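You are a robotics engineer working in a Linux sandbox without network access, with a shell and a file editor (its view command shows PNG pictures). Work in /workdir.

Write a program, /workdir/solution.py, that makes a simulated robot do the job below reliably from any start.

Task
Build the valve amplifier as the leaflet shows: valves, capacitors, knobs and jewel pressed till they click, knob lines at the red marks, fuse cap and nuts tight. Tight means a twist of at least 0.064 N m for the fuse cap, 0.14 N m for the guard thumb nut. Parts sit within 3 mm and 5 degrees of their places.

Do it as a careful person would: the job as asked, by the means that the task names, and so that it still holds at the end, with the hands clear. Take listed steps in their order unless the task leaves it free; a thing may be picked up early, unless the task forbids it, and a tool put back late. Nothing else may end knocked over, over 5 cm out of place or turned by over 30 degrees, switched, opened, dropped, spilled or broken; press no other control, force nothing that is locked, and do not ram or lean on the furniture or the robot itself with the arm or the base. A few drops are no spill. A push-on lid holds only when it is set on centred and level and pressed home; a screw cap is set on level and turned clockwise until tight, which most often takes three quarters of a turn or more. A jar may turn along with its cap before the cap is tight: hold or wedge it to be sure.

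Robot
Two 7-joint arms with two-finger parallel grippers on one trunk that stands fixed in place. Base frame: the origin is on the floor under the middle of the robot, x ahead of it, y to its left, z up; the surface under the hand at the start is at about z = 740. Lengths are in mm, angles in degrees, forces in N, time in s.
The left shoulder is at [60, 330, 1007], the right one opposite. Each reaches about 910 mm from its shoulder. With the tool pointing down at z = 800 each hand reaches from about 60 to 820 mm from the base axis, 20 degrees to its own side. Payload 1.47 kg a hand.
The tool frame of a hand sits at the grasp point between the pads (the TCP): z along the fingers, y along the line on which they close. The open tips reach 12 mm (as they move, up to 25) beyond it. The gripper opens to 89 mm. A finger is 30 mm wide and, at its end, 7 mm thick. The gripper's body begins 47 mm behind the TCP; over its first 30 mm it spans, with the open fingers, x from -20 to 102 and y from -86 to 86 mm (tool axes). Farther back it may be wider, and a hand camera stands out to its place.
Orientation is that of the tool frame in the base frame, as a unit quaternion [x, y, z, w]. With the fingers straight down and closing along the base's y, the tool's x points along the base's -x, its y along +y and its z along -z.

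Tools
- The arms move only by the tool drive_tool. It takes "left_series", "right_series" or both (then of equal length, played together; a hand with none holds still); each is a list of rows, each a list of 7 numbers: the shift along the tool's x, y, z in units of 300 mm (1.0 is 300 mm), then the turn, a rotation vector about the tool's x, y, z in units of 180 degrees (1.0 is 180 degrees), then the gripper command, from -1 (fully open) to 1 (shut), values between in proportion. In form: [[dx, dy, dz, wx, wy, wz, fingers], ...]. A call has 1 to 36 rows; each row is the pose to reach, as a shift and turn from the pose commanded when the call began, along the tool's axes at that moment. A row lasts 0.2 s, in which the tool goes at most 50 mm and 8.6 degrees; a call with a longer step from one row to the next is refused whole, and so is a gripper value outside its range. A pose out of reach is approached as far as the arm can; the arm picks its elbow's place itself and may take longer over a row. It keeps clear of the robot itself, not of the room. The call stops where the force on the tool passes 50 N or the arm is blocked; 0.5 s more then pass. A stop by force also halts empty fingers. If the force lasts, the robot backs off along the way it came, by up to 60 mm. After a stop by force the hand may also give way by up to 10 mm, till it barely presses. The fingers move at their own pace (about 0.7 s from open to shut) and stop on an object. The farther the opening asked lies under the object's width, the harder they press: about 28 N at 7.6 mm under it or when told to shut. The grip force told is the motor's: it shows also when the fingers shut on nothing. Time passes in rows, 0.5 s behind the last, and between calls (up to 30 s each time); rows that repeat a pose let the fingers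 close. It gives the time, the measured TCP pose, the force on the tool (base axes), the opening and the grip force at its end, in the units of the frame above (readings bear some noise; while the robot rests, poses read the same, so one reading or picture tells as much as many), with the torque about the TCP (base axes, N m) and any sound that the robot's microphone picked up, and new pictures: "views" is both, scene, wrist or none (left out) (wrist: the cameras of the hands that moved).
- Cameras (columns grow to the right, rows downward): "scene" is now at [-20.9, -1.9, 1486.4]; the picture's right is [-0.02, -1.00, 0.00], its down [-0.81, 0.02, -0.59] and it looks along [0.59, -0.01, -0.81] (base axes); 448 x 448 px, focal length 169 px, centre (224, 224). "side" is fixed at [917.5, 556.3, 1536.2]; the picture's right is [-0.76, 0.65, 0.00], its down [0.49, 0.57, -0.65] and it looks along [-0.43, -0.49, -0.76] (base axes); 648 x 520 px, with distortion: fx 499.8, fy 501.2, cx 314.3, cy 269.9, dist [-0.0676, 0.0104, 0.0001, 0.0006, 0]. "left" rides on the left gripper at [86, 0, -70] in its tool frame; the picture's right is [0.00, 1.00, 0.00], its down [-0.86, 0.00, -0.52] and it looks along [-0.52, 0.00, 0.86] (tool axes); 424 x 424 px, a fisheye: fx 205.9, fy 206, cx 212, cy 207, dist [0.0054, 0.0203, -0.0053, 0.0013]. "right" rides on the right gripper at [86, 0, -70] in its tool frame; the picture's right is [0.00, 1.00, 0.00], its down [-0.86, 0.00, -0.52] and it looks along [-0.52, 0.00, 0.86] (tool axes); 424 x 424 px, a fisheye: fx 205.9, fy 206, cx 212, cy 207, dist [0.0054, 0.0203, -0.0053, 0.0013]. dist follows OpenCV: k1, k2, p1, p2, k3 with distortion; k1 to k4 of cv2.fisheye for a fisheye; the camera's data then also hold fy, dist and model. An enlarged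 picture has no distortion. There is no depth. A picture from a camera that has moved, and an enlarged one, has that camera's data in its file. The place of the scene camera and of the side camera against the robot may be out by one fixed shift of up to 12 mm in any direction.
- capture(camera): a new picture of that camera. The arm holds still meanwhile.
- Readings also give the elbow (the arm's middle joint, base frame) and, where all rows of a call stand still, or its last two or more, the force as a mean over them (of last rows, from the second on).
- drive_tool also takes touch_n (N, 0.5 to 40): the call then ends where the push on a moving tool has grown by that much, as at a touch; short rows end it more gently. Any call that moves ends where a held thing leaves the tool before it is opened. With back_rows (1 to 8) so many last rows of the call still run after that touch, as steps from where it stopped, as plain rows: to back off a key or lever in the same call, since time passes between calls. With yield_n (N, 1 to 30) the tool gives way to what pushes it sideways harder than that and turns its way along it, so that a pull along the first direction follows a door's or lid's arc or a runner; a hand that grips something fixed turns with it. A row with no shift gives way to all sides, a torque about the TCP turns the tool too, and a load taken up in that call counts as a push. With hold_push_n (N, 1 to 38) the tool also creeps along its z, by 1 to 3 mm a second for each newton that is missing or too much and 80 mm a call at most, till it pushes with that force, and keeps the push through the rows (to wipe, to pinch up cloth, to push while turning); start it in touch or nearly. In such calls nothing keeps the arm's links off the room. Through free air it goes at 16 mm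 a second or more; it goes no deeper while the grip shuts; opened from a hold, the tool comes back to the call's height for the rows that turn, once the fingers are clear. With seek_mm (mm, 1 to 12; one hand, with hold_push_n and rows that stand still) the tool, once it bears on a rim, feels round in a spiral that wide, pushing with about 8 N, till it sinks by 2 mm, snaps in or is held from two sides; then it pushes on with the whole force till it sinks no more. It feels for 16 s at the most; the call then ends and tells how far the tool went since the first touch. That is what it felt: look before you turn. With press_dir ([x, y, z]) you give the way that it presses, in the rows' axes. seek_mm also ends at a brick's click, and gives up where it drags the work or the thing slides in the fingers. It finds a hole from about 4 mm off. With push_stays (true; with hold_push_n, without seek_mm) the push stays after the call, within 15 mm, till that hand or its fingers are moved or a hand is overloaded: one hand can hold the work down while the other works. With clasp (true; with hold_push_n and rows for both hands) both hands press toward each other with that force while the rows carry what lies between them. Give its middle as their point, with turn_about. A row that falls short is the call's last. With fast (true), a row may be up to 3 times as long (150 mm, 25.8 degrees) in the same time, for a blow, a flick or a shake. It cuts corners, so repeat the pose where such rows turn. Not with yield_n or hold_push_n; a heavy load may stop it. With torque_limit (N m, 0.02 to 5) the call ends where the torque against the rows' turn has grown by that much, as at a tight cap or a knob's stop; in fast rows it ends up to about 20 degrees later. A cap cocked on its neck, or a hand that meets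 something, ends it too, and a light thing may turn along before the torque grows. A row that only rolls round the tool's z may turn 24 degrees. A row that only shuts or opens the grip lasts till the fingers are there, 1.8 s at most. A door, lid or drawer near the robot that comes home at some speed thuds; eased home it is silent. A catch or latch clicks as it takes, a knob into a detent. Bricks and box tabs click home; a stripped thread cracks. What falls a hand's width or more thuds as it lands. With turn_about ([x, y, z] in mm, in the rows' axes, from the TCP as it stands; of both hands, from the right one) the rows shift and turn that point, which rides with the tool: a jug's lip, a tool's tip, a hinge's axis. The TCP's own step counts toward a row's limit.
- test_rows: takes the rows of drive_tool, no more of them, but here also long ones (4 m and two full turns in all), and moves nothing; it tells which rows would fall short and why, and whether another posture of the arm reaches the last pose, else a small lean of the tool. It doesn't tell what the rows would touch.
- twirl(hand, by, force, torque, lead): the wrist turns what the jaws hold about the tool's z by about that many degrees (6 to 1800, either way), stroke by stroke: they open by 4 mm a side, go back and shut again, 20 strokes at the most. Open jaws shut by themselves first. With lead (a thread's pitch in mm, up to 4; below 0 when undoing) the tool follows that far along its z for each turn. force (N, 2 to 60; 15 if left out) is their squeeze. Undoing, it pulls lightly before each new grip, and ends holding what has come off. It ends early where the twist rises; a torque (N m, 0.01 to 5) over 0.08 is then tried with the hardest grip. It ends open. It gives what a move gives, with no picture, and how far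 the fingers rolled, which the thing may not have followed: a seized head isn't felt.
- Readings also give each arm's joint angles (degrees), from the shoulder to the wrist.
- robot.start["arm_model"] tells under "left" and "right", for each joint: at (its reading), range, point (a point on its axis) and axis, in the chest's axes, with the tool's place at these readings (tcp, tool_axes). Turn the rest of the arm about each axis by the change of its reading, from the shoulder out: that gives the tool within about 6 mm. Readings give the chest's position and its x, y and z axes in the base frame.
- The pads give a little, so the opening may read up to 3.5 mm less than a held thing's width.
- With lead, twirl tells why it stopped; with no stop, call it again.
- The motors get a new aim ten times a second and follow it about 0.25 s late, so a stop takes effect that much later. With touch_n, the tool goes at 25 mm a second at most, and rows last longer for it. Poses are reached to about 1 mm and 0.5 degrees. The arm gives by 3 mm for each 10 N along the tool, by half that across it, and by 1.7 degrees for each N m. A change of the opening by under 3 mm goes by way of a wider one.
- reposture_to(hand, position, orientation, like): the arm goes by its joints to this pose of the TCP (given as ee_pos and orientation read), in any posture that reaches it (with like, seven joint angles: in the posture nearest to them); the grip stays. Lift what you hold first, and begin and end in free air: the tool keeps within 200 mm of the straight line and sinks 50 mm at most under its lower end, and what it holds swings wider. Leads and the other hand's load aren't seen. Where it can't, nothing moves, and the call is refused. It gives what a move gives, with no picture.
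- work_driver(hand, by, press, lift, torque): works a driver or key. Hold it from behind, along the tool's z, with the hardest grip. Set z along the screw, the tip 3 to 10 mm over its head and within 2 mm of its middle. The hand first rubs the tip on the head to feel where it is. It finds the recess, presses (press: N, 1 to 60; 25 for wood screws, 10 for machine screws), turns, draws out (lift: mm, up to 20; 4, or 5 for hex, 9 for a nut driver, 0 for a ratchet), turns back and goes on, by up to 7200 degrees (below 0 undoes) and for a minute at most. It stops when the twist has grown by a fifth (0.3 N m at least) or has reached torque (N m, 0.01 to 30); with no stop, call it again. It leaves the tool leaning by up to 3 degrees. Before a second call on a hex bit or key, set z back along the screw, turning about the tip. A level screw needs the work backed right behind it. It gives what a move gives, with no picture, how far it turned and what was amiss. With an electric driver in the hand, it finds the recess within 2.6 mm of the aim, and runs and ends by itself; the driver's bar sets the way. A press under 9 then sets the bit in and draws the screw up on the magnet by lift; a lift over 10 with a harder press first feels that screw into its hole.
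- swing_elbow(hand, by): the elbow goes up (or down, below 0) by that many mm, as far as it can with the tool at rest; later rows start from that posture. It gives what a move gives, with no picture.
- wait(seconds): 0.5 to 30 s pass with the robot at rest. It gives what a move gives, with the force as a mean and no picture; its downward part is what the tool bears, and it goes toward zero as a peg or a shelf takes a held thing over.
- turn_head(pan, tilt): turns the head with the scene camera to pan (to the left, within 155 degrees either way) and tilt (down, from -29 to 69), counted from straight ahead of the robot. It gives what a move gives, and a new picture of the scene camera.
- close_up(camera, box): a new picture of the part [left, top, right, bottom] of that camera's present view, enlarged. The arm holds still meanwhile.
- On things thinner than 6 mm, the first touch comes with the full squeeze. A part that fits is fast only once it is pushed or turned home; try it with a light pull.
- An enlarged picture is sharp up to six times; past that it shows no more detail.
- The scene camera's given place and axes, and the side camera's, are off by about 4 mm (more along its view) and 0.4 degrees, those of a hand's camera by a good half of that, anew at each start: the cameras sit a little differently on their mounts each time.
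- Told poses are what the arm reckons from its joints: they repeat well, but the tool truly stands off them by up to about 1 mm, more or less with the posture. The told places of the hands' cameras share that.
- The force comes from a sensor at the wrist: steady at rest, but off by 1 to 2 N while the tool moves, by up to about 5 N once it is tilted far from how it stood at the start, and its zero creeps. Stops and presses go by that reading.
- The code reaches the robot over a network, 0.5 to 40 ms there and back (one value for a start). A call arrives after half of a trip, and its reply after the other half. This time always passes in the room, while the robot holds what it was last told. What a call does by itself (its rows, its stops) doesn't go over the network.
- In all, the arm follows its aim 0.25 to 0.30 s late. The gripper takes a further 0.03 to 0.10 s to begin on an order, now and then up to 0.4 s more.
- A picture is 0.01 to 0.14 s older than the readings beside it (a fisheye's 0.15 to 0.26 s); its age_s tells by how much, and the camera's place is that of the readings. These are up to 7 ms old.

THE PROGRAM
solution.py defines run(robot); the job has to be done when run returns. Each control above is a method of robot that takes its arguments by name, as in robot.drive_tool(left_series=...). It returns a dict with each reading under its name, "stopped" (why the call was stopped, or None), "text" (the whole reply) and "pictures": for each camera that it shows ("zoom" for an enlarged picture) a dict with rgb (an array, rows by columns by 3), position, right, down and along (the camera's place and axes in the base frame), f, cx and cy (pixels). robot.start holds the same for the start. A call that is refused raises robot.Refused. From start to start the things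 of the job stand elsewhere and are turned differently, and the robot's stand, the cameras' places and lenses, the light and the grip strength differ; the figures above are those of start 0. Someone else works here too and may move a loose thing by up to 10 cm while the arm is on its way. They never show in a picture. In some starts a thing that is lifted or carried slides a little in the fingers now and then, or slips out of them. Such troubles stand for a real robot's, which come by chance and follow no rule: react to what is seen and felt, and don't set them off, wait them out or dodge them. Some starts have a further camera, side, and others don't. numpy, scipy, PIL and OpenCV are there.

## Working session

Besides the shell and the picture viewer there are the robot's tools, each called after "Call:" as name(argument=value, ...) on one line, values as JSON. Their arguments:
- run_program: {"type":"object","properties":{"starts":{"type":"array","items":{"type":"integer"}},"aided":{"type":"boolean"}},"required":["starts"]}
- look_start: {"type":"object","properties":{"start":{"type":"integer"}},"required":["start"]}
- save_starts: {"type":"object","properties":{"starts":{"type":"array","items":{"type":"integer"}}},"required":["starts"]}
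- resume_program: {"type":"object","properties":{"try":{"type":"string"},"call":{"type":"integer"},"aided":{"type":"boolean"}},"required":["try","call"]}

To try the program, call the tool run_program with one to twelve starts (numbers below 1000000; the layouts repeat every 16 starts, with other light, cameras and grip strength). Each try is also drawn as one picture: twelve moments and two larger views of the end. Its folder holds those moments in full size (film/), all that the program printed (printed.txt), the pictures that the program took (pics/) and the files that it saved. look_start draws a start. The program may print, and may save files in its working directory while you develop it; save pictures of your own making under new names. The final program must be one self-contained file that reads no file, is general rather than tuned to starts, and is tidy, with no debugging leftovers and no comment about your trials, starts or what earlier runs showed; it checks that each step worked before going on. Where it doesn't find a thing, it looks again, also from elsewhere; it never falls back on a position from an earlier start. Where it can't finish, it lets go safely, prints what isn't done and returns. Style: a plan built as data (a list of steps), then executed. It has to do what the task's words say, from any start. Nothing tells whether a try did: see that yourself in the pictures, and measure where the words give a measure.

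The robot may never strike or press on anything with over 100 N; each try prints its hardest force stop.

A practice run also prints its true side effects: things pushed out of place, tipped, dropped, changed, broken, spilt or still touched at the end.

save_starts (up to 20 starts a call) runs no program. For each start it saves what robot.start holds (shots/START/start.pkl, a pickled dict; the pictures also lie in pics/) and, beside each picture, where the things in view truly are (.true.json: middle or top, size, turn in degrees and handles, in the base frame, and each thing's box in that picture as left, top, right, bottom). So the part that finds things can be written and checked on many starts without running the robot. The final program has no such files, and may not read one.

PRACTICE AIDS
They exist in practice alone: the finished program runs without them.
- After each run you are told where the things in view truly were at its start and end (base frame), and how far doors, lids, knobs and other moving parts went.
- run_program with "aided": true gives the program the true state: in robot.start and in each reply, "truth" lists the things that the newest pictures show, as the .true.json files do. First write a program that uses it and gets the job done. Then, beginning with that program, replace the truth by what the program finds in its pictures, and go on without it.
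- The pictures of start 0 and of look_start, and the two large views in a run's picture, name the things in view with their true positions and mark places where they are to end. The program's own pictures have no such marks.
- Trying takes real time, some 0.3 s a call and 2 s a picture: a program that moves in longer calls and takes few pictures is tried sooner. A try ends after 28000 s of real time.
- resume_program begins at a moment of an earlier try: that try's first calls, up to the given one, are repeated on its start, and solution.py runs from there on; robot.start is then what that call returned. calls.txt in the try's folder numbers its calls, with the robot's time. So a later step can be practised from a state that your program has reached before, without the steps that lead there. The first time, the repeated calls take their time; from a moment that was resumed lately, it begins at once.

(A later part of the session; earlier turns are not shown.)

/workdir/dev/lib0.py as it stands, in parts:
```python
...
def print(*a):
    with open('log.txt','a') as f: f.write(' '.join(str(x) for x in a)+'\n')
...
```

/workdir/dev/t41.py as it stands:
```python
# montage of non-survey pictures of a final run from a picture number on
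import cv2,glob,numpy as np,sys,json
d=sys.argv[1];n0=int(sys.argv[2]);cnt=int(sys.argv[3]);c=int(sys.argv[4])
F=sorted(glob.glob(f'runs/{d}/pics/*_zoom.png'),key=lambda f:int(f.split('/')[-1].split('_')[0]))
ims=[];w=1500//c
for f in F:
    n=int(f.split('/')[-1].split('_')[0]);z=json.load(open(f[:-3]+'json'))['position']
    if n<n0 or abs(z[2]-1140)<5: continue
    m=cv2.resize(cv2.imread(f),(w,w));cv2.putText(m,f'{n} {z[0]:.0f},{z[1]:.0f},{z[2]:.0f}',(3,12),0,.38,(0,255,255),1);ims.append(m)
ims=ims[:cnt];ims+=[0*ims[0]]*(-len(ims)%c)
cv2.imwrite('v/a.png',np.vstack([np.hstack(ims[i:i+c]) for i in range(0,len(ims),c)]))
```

Call:
run_program(starts=[94,95,96,97,98,99,100,101])

```text
start 94: the program ran to its end; ended at 1777 s after 1116 calls; force stops 0; side effects: none; picture: runs/041_start94/film.png
truly, at the start (base frame, mm): amplifier chassis middle [540.0, -124.0, 815.0], turned -8.0 degrees; guard plate middle [765.0, 163.0, 757.0], turned -95.0 degrees; transformer cover middle [684.0, 246.0, 771.0], turned -95.0 degrees; fuse middle [600.0, 93.0, 762.0], turned -95.0 degrees; spacer sleeve middle [683.0, 146.0, 788.0], turned -95.0 degrees; spacer sleeve middle [678.0, 86.0, 788.0], turned -95.0 degrees; fuse cap middle [647.0, 185.0, 757.0], turned -107.0 degrees; guard thumb nut middle [497.0, 274.0, 747.0], turned 29.0 degrees; guard thumb nut middle [592.0, 212.0, 753.0], turned -104.0 degrees; large valve middle [814.0, -383.0, 776.0], turned -85.0 degrees; small valve middle [647.0, -305.0, 773.0], turned -179.0 degrees; capacitor middle [667.0, -442.0, 773.0], turned 136.0 degrees; pointer knob middle [572.0, -313.0, 755.0], turned -110.0 degrees; large valve middle [879.0, -422.0, 776.0], turned 61.0 degrees; small valve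 middle [685.0, -385.0, 773.0], turned -87.0 degrees; capacitor middle [825.0, -458.0, 767.0], turned 107.0 degrees
truly, at the end (base frame, mm): amplifier chassis middle [480.0, -87.0, 815.0], turned 3.0 degrees; guard plate middle [480.0, -99.0, 876.0], turned 3.0 degrees; transformer cover middle [477.0, -28.0, 814.0], turned -177.0 degrees; fuse middle [583.0, -151.0, 805.0], turned -77.0 degrees; spacer sleeve middle [592.0, -93.0, 831.0], turned -93.0 degrees; spacer sleeve middle [369.0, -106.0, 831.0], turned -168.0 degrees; fuse cap middle [584.0, -151.0, 814.0], turned 131.0 degrees; guard thumb nut middle [369.0, -106.0, 885.0], turned -1.0 degrees; guard thumb nut middle [592.0, -93.0, 885.0], turned -105.0 degrees; large valve middle [459.0, -102.0, 825.0], turned 3.0 degrees; small valve middle [417.0, -105.0, 816.0], turned 4.0 degrees; capacitor middle [398.0, -32.0, 818.0], turned 95.0 degrees; pointer knob middle [449.0, -159.0, 800.0], turned 3.0 degrees; large valve middle [503.0, -100.0, 825.0], turned 3.0 degrees; small valve middle [545.0, -97.0, 816.0], turned 2.0 degrees; capacitor middle [554.0, -23.0, 817.0], turned 81.0 degrees
The amplifier is built.

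start 95: the program ran to its end; ended at 1702 s after 1022 calls; force stops 0; side effects: none; picture: runs/041_start95/film.png
truly, at the start (base frame, mm): amplifier chassis middle [434.0, -2.0, 815.0], turned -168.0 degrees; guard plate middle [650.0, 285.0, 757.0], turned -90.0 degrees; transformer cover middle [305.0, 352.0, 765.0], turned -113.0 degrees; fuse middle [492.0, 200.0, 762.0], turned -90.0 degrees; spacer sleeve middle [570.0, 260.0, 788.0], turned -90.0 degrees; spacer sleeve middle [570.0, 200.0, 788.0], turned -90.0 degrees; fuse cap middle [381.0, 271.0, 751.0], turned 152.0 degrees; guard thumb nut middle [566.0, 338.0, 753.0], turned 128.0 degrees; guard thumb nut middle [488.0, 320.0, 753.0], turned -90.0 degrees; large valve middle [630.0, -252.0, 782.0], turned -68.0 degrees; small valve middle [531.0, -254.0, 773.0], turned -103.0 degrees; capacitor middle [593.0, -399.0, 773.0], turned -105.0 degrees; pointer knob middle [474.0, -259.0, 755.0], turned 31.0 degrees; large valve middle [758.0, -377.0, 776.0], turned -86.0 degrees; small valve middle [531.0, -345.0, 773.0], turned -101.0 degrees; capacitor middle [763.0, -429.0, 767.0], turned 154.0 degrees
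truly, at the end (base frame, mm): amplifier chassis middle [434.0, -2.0, 815.0], turned -168.0 degrees; guard plate middle [432.0, 10.0, 876.0], turned 12.0 degrees; transformer cover middle [447.0, -60.0, 814.0], turned -168.0 degrees; fuse middle [321.0, 45.0, 805.0], turned 117.0 degrees; spacer sleeve middle [541.0, 34.0, 831.0], turned -158.0 degrees; spacer sleeve middle [322.0, -14.0, 831.0], turned -167.0 degrees; fuse cap middle [321.0, 45.0, 814.0], turned 100.0 degrees; guard thumb nut middle [322.0, -14.0, 885.0], turned 66.0 degrees; guard thumb nut middle [541.0, 34.0, 885.0], turned -155.0 degrees; large valve middle [452.0, 17.0, 825.0], turned -167.0 degrees; small valve middle [368.0, -2.0, 816.0], turned -166.0 degrees; capacitor middle [523.0, -44.0, 819.0], turned -47.0 degrees; pointer knob middle [453.0, 74.0, 800.0], turned -167.0 degrees; large valve middle [409.0, 7.0, 825.0], turned -167.0 degrees; small valve middle [493.0, 26.0, 816.0], turned -167.0 degrees; capacitor middle [371.0, -77.0, 819.0], turned 96.0 degrees
starting over: the thumb nut slipped out of the fingers
The amplifier is built.

start 96: the program ran to its end; ended at 1556 s after 919 calls; force stops 0; side effects: none; picture: runs/041_start96/film.png
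truly, at the start (base frame, mm): amplifier chassis middle [479.0, -28.0, 815.0], turned 29.0 degrees; guard plate middle [700.0, 285.0, 757.0], turned -90.0 degrees; transformer cover middle [612.0, 360.0, 771.0], turned -90.0 degrees; fuse middle [542.0, 200.0, 762.0], turned -90.0 degrees; spacer sleeve middle [620.0, 260.0, 788.0], turned -90.0 degrees; spacer sleeve middle [620.0, 200.0, 788.0], turned -90.0 degrees; fuse cap middle [420.0, 210.0, 751.0], turned 145.0 degrees; guard thumb nut middle [530.0, 361.0, 753.0], turned -24.0 degrees; guard thumb nut middle [452.0, 350.0, 747.0], turned -78.0 degrees; large valve middle [662.0, -260.0, 782.0], turned -62.0 degrees; small valve middle [589.0, -262.0, 773.0], turned -107.0 degrees; capacitor middle [593.0, -379.0, 773.0], turned 74.0 degrees; pointer knob middle [519.0, -266.0, 755.0], turned -57.0 degrees; large valve middle [812.0, -312.0, 776.0], turned -162.0 degrees; small valve middle [594.0, -336.0, 773.0], turned -32.0 degrees; capacitor middle [750.0, -347.0, 767.0], turned 61.0 degrees
truly, at the end (base frame, mm): amplifier chassis middle [479.0, -27.0, 815.0], turned 29.0 degrees; guard plate middle [485.0, -38.0, 876.0], turned 29.0 degrees; transformer cover middle [450.0, 25.0, 814.0], turned 29.0 degrees; fuse middle [600.0, -40.0, 805.0], turned -166.0 degrees; spacer sleeve middle [387.0, -93.0, 831.0], turned 145.0 degrees; spacer sleeve middle [583.0, 16.0, 831.0], turned -86.0 degrees; fuse cap middle [600.0, -40.0, 814.0], turned 81.0 degrees; guard thumb nut middle [583.0, 17.0, 885.0], turned -73.0 degrees; guard thumb nut middle [387.0, -93.0, 885.0], turned -111.0 degrees; large valve middle [467.0, -50.0, 825.0], turned 30.0 degrees; small valve middle [430.0, -71.0, 817.0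], turned 28.0 degrees; capacitor middle [382.0, -13.0, 819.0], turned -167.0 degrees; pointer knob middle [544.0, -71.0, 800.0], turned 28.0 degrees; large valve middle [505.0, -29.0, 825.0], turned 29.0 degrees; small valve middle [542.0, -8.0, 816.0], turned 28.0 degrees; capacitor middle [518.0, 63.0, 819.0], turned 30.0 degrees
The amplifier is built.

start 97: the program ran to its end; ended at 1884 s after 1684 calls; force stops 0; side effects: none; picture: runs/041_start97/film.png
truly, at the start (base frame, mm): amplifier chassis middle [545.0, 20.0, 815.0], turned -90.0 degrees; guard plate middle [650.0, 335.0, 757.0], turned -90.0 degrees; transformer cover middle [778.0, 318.0, 765.0], turned -94.0 degrees; fuse middle [492.0, 250.0, 762.0], turned -90.0 degrees; spacer sleeve middle [570.0, 310.0, 788.0], turned -90.0 degrees; spacer sleeve middle [570.0, 250.0, 788.0], turned -90.0 degrees; fuse cap middle [533.0, 351.0, 757.0], turned 106.0 degrees; guard thumb nut middle [364.0, 404.0, 747.0], turned -171.0 degrees; guard thumb nut middle [413.0, 363.0, 747.0], turned 151.0 degrees; large valve middle [767.0, -287.0, 776.0], turned 132.0 degrees; small valve middle [565.0, -147.0, 752.0], turned 30.0 degrees; capacitor middle [609.0, -376.0, 773.0], turned 149.0 degrees; pointer knob middle [499.0, -221.0, 755.0], turned -61.0 degrees; large valve middle [641.0, -294.0, 782.0], turned -131.0 degrees; small valve middle [588.0, -326.0, 773.0], turned -117.0 degrees; capacitor middle [665.0, -354.0, 773.0], turned -64.0 degrees
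truly, at the end (base frame, mm): amplifier chassis middle [545.0, 20.0, 815.0], turned -90.0 degrees; guard plate middle [327.0, -70.0, 742.0], turned 123.0 degrees; transformer cover middle [605.0, 20.0, 814.0], turned -90.0 degrees; fuse middle [492.0, 250.0, 762.0], turned -90.0 degrees; spacer sleeve middle [570.0, 310.0, 788.0], turned -90.0 degrees; spacer sleeve middle [570.0, 250.0, 788.0], turned -90.0 degrees; fuse cap middle [533.0, 351.0, 757.0], turned 106.0 degrees; guard thumb nut middle [364.0, 404.0, 747.0], turned -171.0 degrees; guard thumb nut middle [413.0, 363.0, 747.0], turned 151.0 degrees; large valve middle [531.0, -2.0, 825.0], turned -89.0 degrees; small valve middle [565.0, -147.0, 752.0], turned 30.0 degrees; capacitor middle [605.0, 98.0, 818.0], turned -77.0 degrees; pointer knob middle [499.0, -221.0, 755.0], turned -61.0 degrees; large valve middle [532.0, 42.0, 825.0], turned -90.0 degrees; small valve middle [532.0, 84.0, 816.0], turned -88.0 degrees; capacitor middle [605.0, -58.0, 818.0], turned 56.0 degrees
starting over: the small valve is not where it was seen
starting over: the small valve is out of reach
starting over: the small valve is out of reach
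starting over: the small valve is not where it was seen
starting over: the small valve is not where it was seen
starting over: the small valve is not where it was seen
starting over: the small valve is out of reach
starting over: the small valve is not where it was seen
starting over: the small valve is not where it was seen
starting over: the small valve is not where it was seen
starting over: the small valve is not where it was seen
starting over: the small valve is not where it was seen
starting over: the small valve is out of reach
starting over: the small valve is not where it was seen
Giving up: it did not work after many tries. Not done: fit a small valve, fit a fuse, fit a fuse cap, fit a jewel, fit a knob, fit a knob, fit a sleeve, fit a sleeve, fit a guard plate, fit a thumb nut, fit a thumb nut

start 98: the program ran to its end; ended at 1664 s after 947 calls; force stops 0; side effects: none; picture: runs/041_start98/film.png
truly, at the start (base frame, mm): amplifier chassis middle [629.0, -79.0, 815.0], turned 31.0 degrees; guard plate middle [750.0, 235.0, 757.0], turned -90.0 degrees; transformer cover middle [439.0, 205.0, 765.0], turned -52.0 degrees; fuse middle [592.0, 150.0, 762.0], turned -90.0 degrees; spacer sleeve middle [670.0, 210.0, 788.0], turned -90.0 degrees; spacer sleeve middle [670.0, 150.0, 788.0], turned -90.0 degrees; fuse cap middle [588.0, 259.0, 757.0], turned -69.0 degrees; guard thumb nut middle [692.0, 404.0, 747.0], turned -141.0 degrees; guard thumb nut middle [497.0, 306.0, 747.0], turned 171.0 degrees; large valve middle [758.0, -323.0, 782.0], turned 95.0 degrees; small valve middle [679.0, -291.0, 773.0], turned 110.0 degrees; capacitor middle [641.0, -478.0, 773.0], turned -62.0 degrees; pointer knob middle [587.0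, -316.0, 755.0], turned -55.0 degrees; large valve middle [708.0, -355.0, 782.0], turned -107.0 degrees; small valve middle [624.0, -371.0, 773.0], turned 170.0 degrees; capacitor middle [744.0, -446.0, 774.0], turned -85.0 degrees
truly, at the end (base frame, mm): amplifier chassis middle [514.0, -85.0, 815.0], turned 53.0 degrees; guard plate middle [524.0, -91.0, 876.0], turned -127.0 degrees; transformer cover middle [467.0, -48.0, 814.0], turned -127.0 degrees; fuse middle [631.0, -47.0, 805.0], turned -156.0 degrees; spacer sleeve middle [457.0, -181.0, 831.0], turned -172.0 degrees; spacer sleeve middle [591.0, -1.0, 831.0], turned -103.0 degrees; fuse cap middle [630.0, -46.0, 814.0], turned -154.0 degrees; guard thumb nut middle [591.0, -2.0, 885.0], turned 15.0 degrees; guard thumb nut middle [457.0, -181.0, 885.0], turned 105.0 degrees; large valve middle [538.0, -75.0, 825.0], turned 53.0 degrees; small valve middle [564.0, -42.0, 817.0], turned 54.0 degrees; capacitor middle [420.0, -111.0, 818.0], turned 51.0 degrees; pointer knob middle [591.0, -98.0, 800.0], turned 53.0 degrees; large valve middle [513.0, -111.0, 825.0], turned 53.0 degrees; small valve middle [488.0, -144.0, 816.0], turned 51.0 degrees; capacitor middle [513.0, 14.0, 818.0], turned -106.0 degrees
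The amplifier is built.

start 99: the program ran to its end; ended at 1571 s after 935 calls; force stops 0; side effects: none; picture: runs/041_start99/film.png
truly, at the start (base frame, mm): amplifier chassis middle [589.0, -117.0, 815.0], turned 10.0 degrees; guard plate middle [716.0, 208.0, 757.0], turned -86.0 degrees; transformer cover middle [630.0, 255.0, 771.0], turned 15.0 degrees; spacer sleeve middle [639.0, 177.0, 788.0], turned -86.0 degrees; spacer sleeve middle [643.0, 117.0, 788.0], turned -86.0 degrees; fuse cap middle [390.0, 76.0, 751.0], turned -145.0 degrees; guard thumb nut middle [399.0, 345.0, 747.0], turned -90.0 degrees; guard thumb nut middle [428.0, 301.0, 747.0], turned 47.0 degrees; large valve middle [732.0, -273.0, 776.0], turned 72.0 degrees; small valve middle [647.0, -281.0, 767.0], turned 67.0 degrees; capacitor middle [598.0, -497.0, 773.0], turned -11.0 degrees; pointer knob middle [522.0, -345.0, 755.0], turned -24.0 degrees; large valve middle [671.0, -451.0, 782.0], turned 127.0 degrees; small valve middle [583.0, -437.0, 773.0], turned -91.0 degrees; capacitor middle [779.0, -460.0, 767.0], turned 162.0 degrees; pointer knob middle [523.0, -423.0, 755.0], turned 141.0 degrees
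truly, at the end (base frame, mm): amplifier chassis middle [481.0, -101.0, 815.0], turned 21.0 degrees; guard plate middle [485.0, -113.0, 876.0], turned 22.0 degrees; transformer cover middle [459.0, -46.0, 814.0], turned 21.0 degrees; spacer sleeve middle [382.0, -154.0, 831.0], turned 145.0 degrees; spacer sleeve middle [590.0, -72.0, 831.0], turned -32.0 degrees; fuse cap middle [600.0, -130.0, 814.0], turned 128.0 degrees; guard thumb nut middle [381.0, -154.0, 885.0], turned -101.0 degrees; guard thumb nut middle [590.0, -72.0, 885.0], turned -39.0 degrees; large valve middle [507.0, -106.0, 825.0], turned 21.0 degrees; small valve middle [546.0, -90.0, 816.0], turned 23.0 degrees; capacitor middle [386.0, -74.0, 818.0], turned -49.0 degrees; pointer knob middle [474.0, -179.0, 800.0], turned 22.0 degrees; large valve middle [466.0, -123.0, 825.0], turned 22.0 degrees; small valve middle [426.0, -138.0, 817.0], turned 23.0 degrees; capacitor middle [532.0, -17.0, 818.0], turned -168.0 degrees; pointer knob middle [539.0, -154.0, 800.0], turned 22.0 degrees
The amplifier is built.

start 100: the program ran to its end; ended at 2313 s after 2112 calls; force stops 0; side effects: none; picture: runs/041_start100/film.png
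truly, at the start (base frame, mm): amplifier chassis middle [557.0, -19.0, 815.0], turned -26.0 degrees; guard plate middle [800.0, 285.0, 757.0], turned -90.0 degrees; transformer cover middle [712.0, 360.0, 771.0], turned -90.0 degrees; fuse middle [642.0, 200.0, 762.0], turned -90.0 degrees; spacer sleeve middle [720.0, 260.0, 788.0], turned -90.0 degrees; spacer sleeve middle [720.0, 200.0, 788.0], turned -90.0 degrees; fuse cap middle [540.0, 260.0, 751.0], turned -19.0 degrees; guard thumb nut middle [589.0, 497.0, 747.0], turned 76.0 degrees; guard thumb nut middle [449.0, 384.0, 747.0], turned 41.0 degrees; large valve middle [794.0, -95.0, 776.0], turned -137.0 degrees; small valve middle [688.0, -242.0, 773.0], turned -71.0 degrees; capacitor middle [725.0, -410.0, 774.0], turned -87.0 degrees; pointer knob middle [645.0, -270.0, 755.0], turned -57.0 degrees; large valve middle [937.0, -311.0, 776.0], turned 4.0 degrees; small valve middle [720.0, -339.0, 773.0], turned -32.0 degrees; capacitor middle [896.0, -407.0, 767.0], turned -25.0 degrees
truly, at the end (base frame, mm): amplifier chassis middle [539.0, 5.0, 815.0], turned -22.0 degrees; guard plate middle [665.0, 120.0, 750.0], turned -39.0 degrees; transformer cover middle [562.0, 60.0, 814.0], turned -22.0 degrees; fuse middle [606.0, -97.0, 805.0], turned 143.0 degrees; spacer sleeve middle [431.0, 35.0, 831.0], turned -157.0 degrees; spacer sleeve middle [639.0, -48.0, 831.0], turned -106.0 degrees; fuse cap middle [606.0, -97.0, 814.0], turned -117.0 degrees; guard thumb nut middle [589.0, 497.0, 747.0], turned 76.0 degrees; guard thumb nut middle [449.0, 384.0, 747.0], turned 41.0 degrees; large valve middle [513.0, 0.0, 825.0], turned -23.0 degrees; small valve middle [475.0, 16.0, 817.0],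 turned -22.0 degrees; capacitor middle [489.0, 89.0, 818.0], turned -154.0 degrees; pointer knob middle [481.0, -47.0, 800.0], turned -21.0 degrees; large valve middle [554.0, -16.0, 825.0], turned -21.0 degrees; small valve middle [594.0, -31.0, 816.0], turned -20.0 degrees; capacitor middle [634.0, 32.0, 818.0], turned -63.0 degrees
starting over: the large valve does not go home
starting over: the guard plate slipped out of the fingers
starting over: the guard plate is out of reach
starting over: the guard plate is out of reach
starting over: the guard plate is out of reach
starting over: the guard plate is out of reach
starting over: the guard plate is out of reach
starting over: no guard plate is found
starting over: the guard plate is out of reach
starting over: the guard plate is out of reach
starting over: the guard plate is out of reach
starting over: the guard plate is out of reach
starting over: no guard plate is found
starting over: the guard plate is out of reach
Giving up: it did not work after many tries. Not done: fit a guard plate, fit a thumb nut, fit a thumb nut

start 101: the program ran to its end; ended at 2109 s after 1372 calls; force stops 0; side effects: none; picture: runs/041_start101/film.png
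truly, at the start (base frame, mm): amplifier chassis middle [697.0, -74.0, 815.0], turned 8.0 degrees; guard plate middle [821.0, 241.0, 757.0], turned -88.0 degrees; transformer cover middle [729.0, 328.0, 771.0], turned 71.0 degrees; fuse middle [666.0, 149.0, 762.0], turned -88.0 degrees; spacer sleeve middle [742.0, 212.0, 788.0], turned -88.0 degrees; spacer sleeve middle [744.0, 152.0, 788.0], turned -88.0 degrees; fuse cap middle [708.0, 249.0, 757.0], turned -107.0 degrees; guard thumb nut middle [633.0, 362.0, 753.0], turned 6.0 degrees; guard thumb nut middle [572.0, 260.0, 747.0], turned 22.0 degrees; large valve middle [862.0, -288.0, 776.0], turned -1.0 degrees; small valve middle [717.0, -247.0, 767.0], turned -34.0 degrees; capacitor middle [686.0, -422.0, 773.0], turned -137.0 degrees; pointer knob middle [662.0, -284.0, 755.0], turned 85.0 degrees; large valve middle [889.0, -382.0, 776.0], turned -56.0 degrees; small valve middle [709.0, -375.0, 773.0], turned -35.0 degrees; capacitor middle [814.0, -462.0, 773.0], turned 120.0 degrees
truly, at the end (base frame, mm): amplifier chassis middle [535.0, -54.0, 815.0], turned 28.0 degrees; guard plate middle [542.0, -65.0, 876.0], turned 28.0 degrees; transformer cover middle [508.0, -2.0, 814.0], turned 28.0 degrees; fuse middle [657.0, -69.0, 805.0], turned -149.0 degrees; spacer sleeve middle [442.0, -117.0, 831.0], turned 142.0 degrees; spacer sleeve middle [640.0, -13.0, 831.0], turned -72.0 degrees; fuse cap middle [657.0, -69.0, 814.0], turned -66.0 degrees; guard thumb nut middle [442.0, -117.0, 885.0], turned -44.0 degrees; guard thumb nut middle [640.0, -12.0, 885.0], turned -94.0 degrees; large valve middle [522.0, -77.0, 825.0], turned 27.0 degrees; small valve middle [598.0, -36.0, 816.0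], turned 27.0 degrees; capacitor middle [438.0, -38.0, 818.0], turned -154.0 degrees; pointer knob middle [599.0, -100.0, 800.0], turned 28.0 degrees; large valve middle [561.0, -56.0, 825.0], turned 28.0 degrees; small valve middle [485.0, -96.0, 817.0], turned 28.0 degrees; capacitor middle [576.0, 35.0, 818.0], turned 148.0 degrees
starting over: the thumb nut is not in the grip: the fingers shut to 25.7 mm instead of 19.8 mm
starting over: the thumb nut is out of reach
The amplifier is built.
```

```bash
cd /workdir; cat dev/t2.py dev/t37.py; cat src/f_search.py; ls dev/t3[89].py; head -c 1500 dev/t39.py
```

```text
exec(open('dev/off.py').read())
for n in map(int,sys.argv[1:]):
    V,T,H=load(f'runs/01[12]_start{n}');t0=time.time();LOG.clear()
    B=Bench(fit(CHASSIS,search_flat(CHASSIS,V,0)[0],V,(9,9,0,0,0,3),(12,9,9,6,6,4,3,2,2),hands=list(H.values())));B.update(V);o=f'{n} {len(B.parts)}'
    for p,l in zip(B.parts,[l for l in LOG if l.startswith("found")]):
        d=[span(p.middle,t['centre']) for t in T];t=T[np.argmin(d)];s=float(l.split(p.kind.name)[1].split()[0])
        ok=min(d)<9 and t['name'].endswith(p.kind.name) and (t['tilt']<20)==p.upright
        if not ok and not(p.kind in(JEWEL,KNOB) and s>.5) or s<0.4: o+=f' | {p.kind.name} {s} '+('ok' if ok else f'{p.middle.round()} {t["name"] if min(d)<15 else ""}')
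        if ok and p.kind.mark and p.upright: o+=f' {wrap(yaw_of(p.pose)-t["yaw"]-(90 if p.kind is KNOB else -90)):.0f}'
        if ok and not p.upright: o+=f' L{bearing(p.pose[:3,2]):.0f}'
    pickle.dump((B.chassis,B.trays,[(KINDS.index(p.kind),p.pose) for p in B.parts],None,B.clutter),open(f'v/bench{n}.pkl','wb'))
    print(o,f'{time.time()-t0:.0f}s',flush=True)
# montage of the pictures just before each re-survey of a final run
import cv2,glob,numpy as np,sys,json
rows=[]
for d in sys.argv[1:]:
    F=sorted(glob.glob(f'runs/{d}/pics/*_zoom.png'),key=lambda f:int(f.split('/')[-1].split('_')[0]))
    Z=[json.load(open(f[:-3]+'json'))['position'] for f in F]
    S=[abs(z[2]-1140)<4 and abs(z[0]-410)<5 and z[1]<-430 for z in Z]
    for i in range(10,len(F)):
        if S[i] and not S[i-1]:
            ims=[]
            for f in F[i-6:i]:
                m=cv2.resize(cv2.imread(f),(250,250));cv2.putText(m,d[-2:]+':'+f.split('/')[-1][:-9],(3,14),0,.5,(0,255,255),1);ims.append(m)
            rows.append(np.hstack(ims))
cv2.imwrite('v/a.png',np.vstack(rows))
# ---------------------------------------------------------------- searching the pictures

CELL = 3.0
GRID = np.dstack(np.broadcast_arrays(np.arange(180, 1100, CELL)[:, None], np.arange(-720, 720, CELL), TABLE))


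def cell_of(point):
    cells = np.clip(np.rint((point - GRID[0, 0])[..., :2] / CELL), 0, np.subtract(GRID.shape[:2], 1)).astype(int)
    return cells[..., 0], cells[..., 1]


def lying(shape, middle, direction):
    """The pose of a round part on its side, the top toward this bearing."""
    return standing(*middle, direction) @ turn(y=90) @ shift(z=-shape.size[2] / 2)


def from_above(view, image, height):
    """An image of this view laid on a level plane over the table, and where it shows that plane."""
    pixels = view.project(GRID + height * UP)
    return sample(image, pixels), view.shows(pixels)


def search_flat(shape, views, floor, count=3):
    """The likeliest poses of a shape with a flat top, by its edges on that top."""
    height, field, seen = shape.size[2], 0.0, 1.0
    for view in views:
        image, shown = from_above(view, cv2.GaussianBlur(view.toned(shape.tone), (0, 0), 1.5), floor + height)
        field, seen = field + slopes(image, 0.8) * shown[..., None], seen + shown
    field = np.float32(field / seen[..., None])
    points, _, outward, shown, _, signs = shape.lines.transpose(1, 0, 2)
    keep = (shown[:, 2] > 0) & (abs(points[:, 2] - height) < 12)
    half, found = int(np.hypot(*shape.size[:2]) / 2 / CELL) + 2, []
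    for yaw in range(0, 360, 3):
        kernel = np.zeros((2 * half + 1, 2 * half + 1, 2), np.float32)
        cells = np.rint(apply(turn(z=yaw), points[keep])[:, :2] / CELL).astype(int) + half
        np.add.at(kernel, tuple(cells.T), apply(turn(z=yaw), outward * signs)[keep, 1::-1])
        scores = cv2.matchTemplate(field, kernel, cv2.TM_CCORR)
        best = np.unravel_index(scores.argmax(), scores.shape)
        found.append((scores[best], standing(*GRID[half:, half:][best][:2], TABLE + floor, yaw)))
    poses = []
    for _, pose in sorted(found, key=lambda entry: -entry[0]):
        if all(np.linalg.norm(pose[:3, 3] - other[:3, 3]) > 15 or pose[:3, 0] @ other[:3, 0] < 0.9 for other in poses):
            poses.append(pose)
    return poses[:count]


def disc(radius):
    across = 2 * round(radius / CELL) + 1
    return cv2.getStructuringElement(cv2.MORPH_ELLIPSE, (across, across))


def beyond(pose, size, points):
    """How far points lie outside the footprint of a box."""
    return (abs(apply(inverse(pose), points)[..., :2]) - np.array(size[:2]) / 2).max(-1)


def within(pose, size, margin=0.0, points=GRID):
    return beyond(pose, size, points) < margin


def bare_table(views):
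    """Where some view shows the wood, which has the warmer half of the colours."""
    bare = np.zeros(GRID.shape[:2], bool)
    for hand in {view.hand for view in views}:
        laid = [from_above(view, view.colours, 0.0) for view in views if view.hand is hand]
        colours = np.concatenate([image[shown] for image, shown in laid])
        warmth = colours[:, 0] - colours[:, 2]
        wood = np.median(colours[warmth >= np.median(warmth)], 0)
        for image, shown in laid:
            red, green, blue = np.moveaxis(image - wood, 2, 0)
            bare |= shown & (abs(red - blue) < 0.15) & (abs(red - green) < 0.07) & (abs(green + 0.1) < 0.6)
    return bare


def standing_out(tone, views, height, radius):
    """By how much this tone changes round each place at this height, in the view where it changes least."""
    least = np.full(GRID.shape[:2], np.inf)
    for view in views:
        across = 2 * round(radius * view.f / (view.camera[2, 3] - TABLE - height)) + 1
        contrast = cv2.morphologyEx(view.toned(tone), cv2.MORPH_GRADIENT, np.ones((across, across)))
        contrast, shown = from_above(view, contrast, height)
        least[shown] = np.minimum(least, contrast)[shown]
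    return np.where(np.isfinite(least), least, 0.0)


def agreement(shape, pose, shifts, views, fields):
    """How well the pictures' edges agree with the shape's, for each of these shifts of the pose."""
    total, count = np.zeros(len(shifts)), 25.0
    for view in views:
        points, across, signs = edges_seen(shape, pose, view)
        if tilt_of(pose) < 30:
            points, across, signs = points[signs != 0], across[signs != 0], signs[signs != 0]
        ways = unit(view.project(points + across) - view.project(points))
        pixels = view.project(shifts[:, None] + points)
        shown, fall = view.shows(pixels), (sample(fields[view], pixels) * ways).sum(2)
        total += (np.where(signs, fall * signs, abs(fall) - 0.2) * shown).sum(1)
        count = count + shown.sum(1)
    return total / count


def search_round(shape, views, floors, allowed, count, on_side=False):
    """The likeliest poses of a round part, upright or on its side."""
    radius, height = shape.size[0] / 2, shape.size[2]
    fields = {view: slopes(view.toned(shape.tone), 1.5 * view.f / (view.camera[2, 3] - TABLE), 0.9) for view in views}
    attitudes = [lying(shape, radius * UP, direction) for direction in range(0, 360, 15)] if on_side else [shift()]
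    probe = radius if on_side else height - shape.dome
    level = floors.max() - TRAY_FLOOR / 2
    cells = allowed & (standing_out(shape.tone, views, level + probe, radius + 3) > min(radius / 25, 0.2))
    places = GRID[cells] + floors[cells][:, None] * UP
    _, patches = np.unique(places[:, :2] // 45, axis=0, return_inverse=True)
    found = []
    for patch in np.unique(patches):
        group = places[patches == patch]
        middle = group.mean(0)
        near = showing(views, group + probe * UP)
        for attitude in attitudes:
            scores = agreement(shape, shift(*middle) @ attitude, group - middle, near, fields)
            found += [(scores[k], shift(*group[k]) @ attitude) for k in np.argsort(-scores)[:1 if on_side else 20]]
    best = []
    for score, pose in sorted(found, key=lambda entry: -entry[0]):
        if score < 0.07 or len(best) == count:
            break
        if all(abs(apply(pose - other, [0 * UP, height * UP])).max() > 7 for other in best):
            best.append(pose)
    return best
dev/t38.py
dev/t39.py
exec(open('/workdir/dev/show.py').read().split("\nif __name__")[0])
R=[]
for f in sorted(glob.glob('runs/0[23]*/log.txt')):
    d=f[:-8];n=None
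    for l in open(f):
        if l.rstrip().endswith(' picture') and l.strip().startswith('#'): n=int(l.split()[0][1:])
        if l.startswith('confirm last') and float(l.split()[-1])<0.36:
            name=l[13:l.index(' [')]
            try: v=shot(d,n)
            except Exception: continue
            c=np.array(v.s['pic']['rgb'].shape[1::-1])/2
            P=[Part(KINDS[k],p) for k,p,se in v.s['parts'] if KINDS[k].name==name and not se]
            if not P: continue
            p=min(P,key=lambda p:np.linalg.norm(v.project(p.middle[None])[0]-c))
            t=[t for t in v.s['truth'] or [] if t['name'].endswith(name)]
            off=min([span(x['centre'],p.middle) for x in t]+[999])
            m=p.middle;s=p.refit([v],CLOSE[2:],0)
            print(d[5:],n,name,l.split()[-1],'->',round(s,2),'moved',round(float(span(m,p.middle)),1),'true off',round(float(off),1))
```

```bash
cd /workdir && python3 dev/t41.py 041_start97 330 48 8 && cp v/a.png v/a97.png; python3 - <<'E'
import cv2,glob
a=cv2.imread('/workdir/runs/041_start100/film.png');print(a.shape,sorted(glob.glob('/workdir/runs/041_start100/film/*')))
E
python3 dev/t41.py 041_start100 930 24 6
```

```text
(1000, 1280, 3) ['/workdir/runs/041_start100/film/00_0s.png', '/workdir/runs/041_start100/film/01_48s.png', '/workdir/runs/041_start100/film/02_131s.png', '/workdir/runs/041_start100/film/03_213s.png', '/workdir/runs/041_start100/film/04_334s.png', '/workdir/runs/041_start100/film/05_511s.png', '/workdir/runs/041_start100/film/06_828s.png', '/workdir/runs/041_start100/film/07_1028s.png', '/workdir/runs/041_start100/film/08_1269s.png', '/workdir/runs/041_start100/film/09_1569s.png', '/workdir/runs/041_start100/film/10_1932s.png', '/workdir/runs/041_start100/film/11_2313s.png']Traceback (most recent call last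):
  File "/workdir/dev/t41.py", line 10, in <module>
    ims=ims[:cnt];ims+=[0*ims[0]]*(-len(ims)%c)
                          ~~~^^^
IndexError: list index out of range
```

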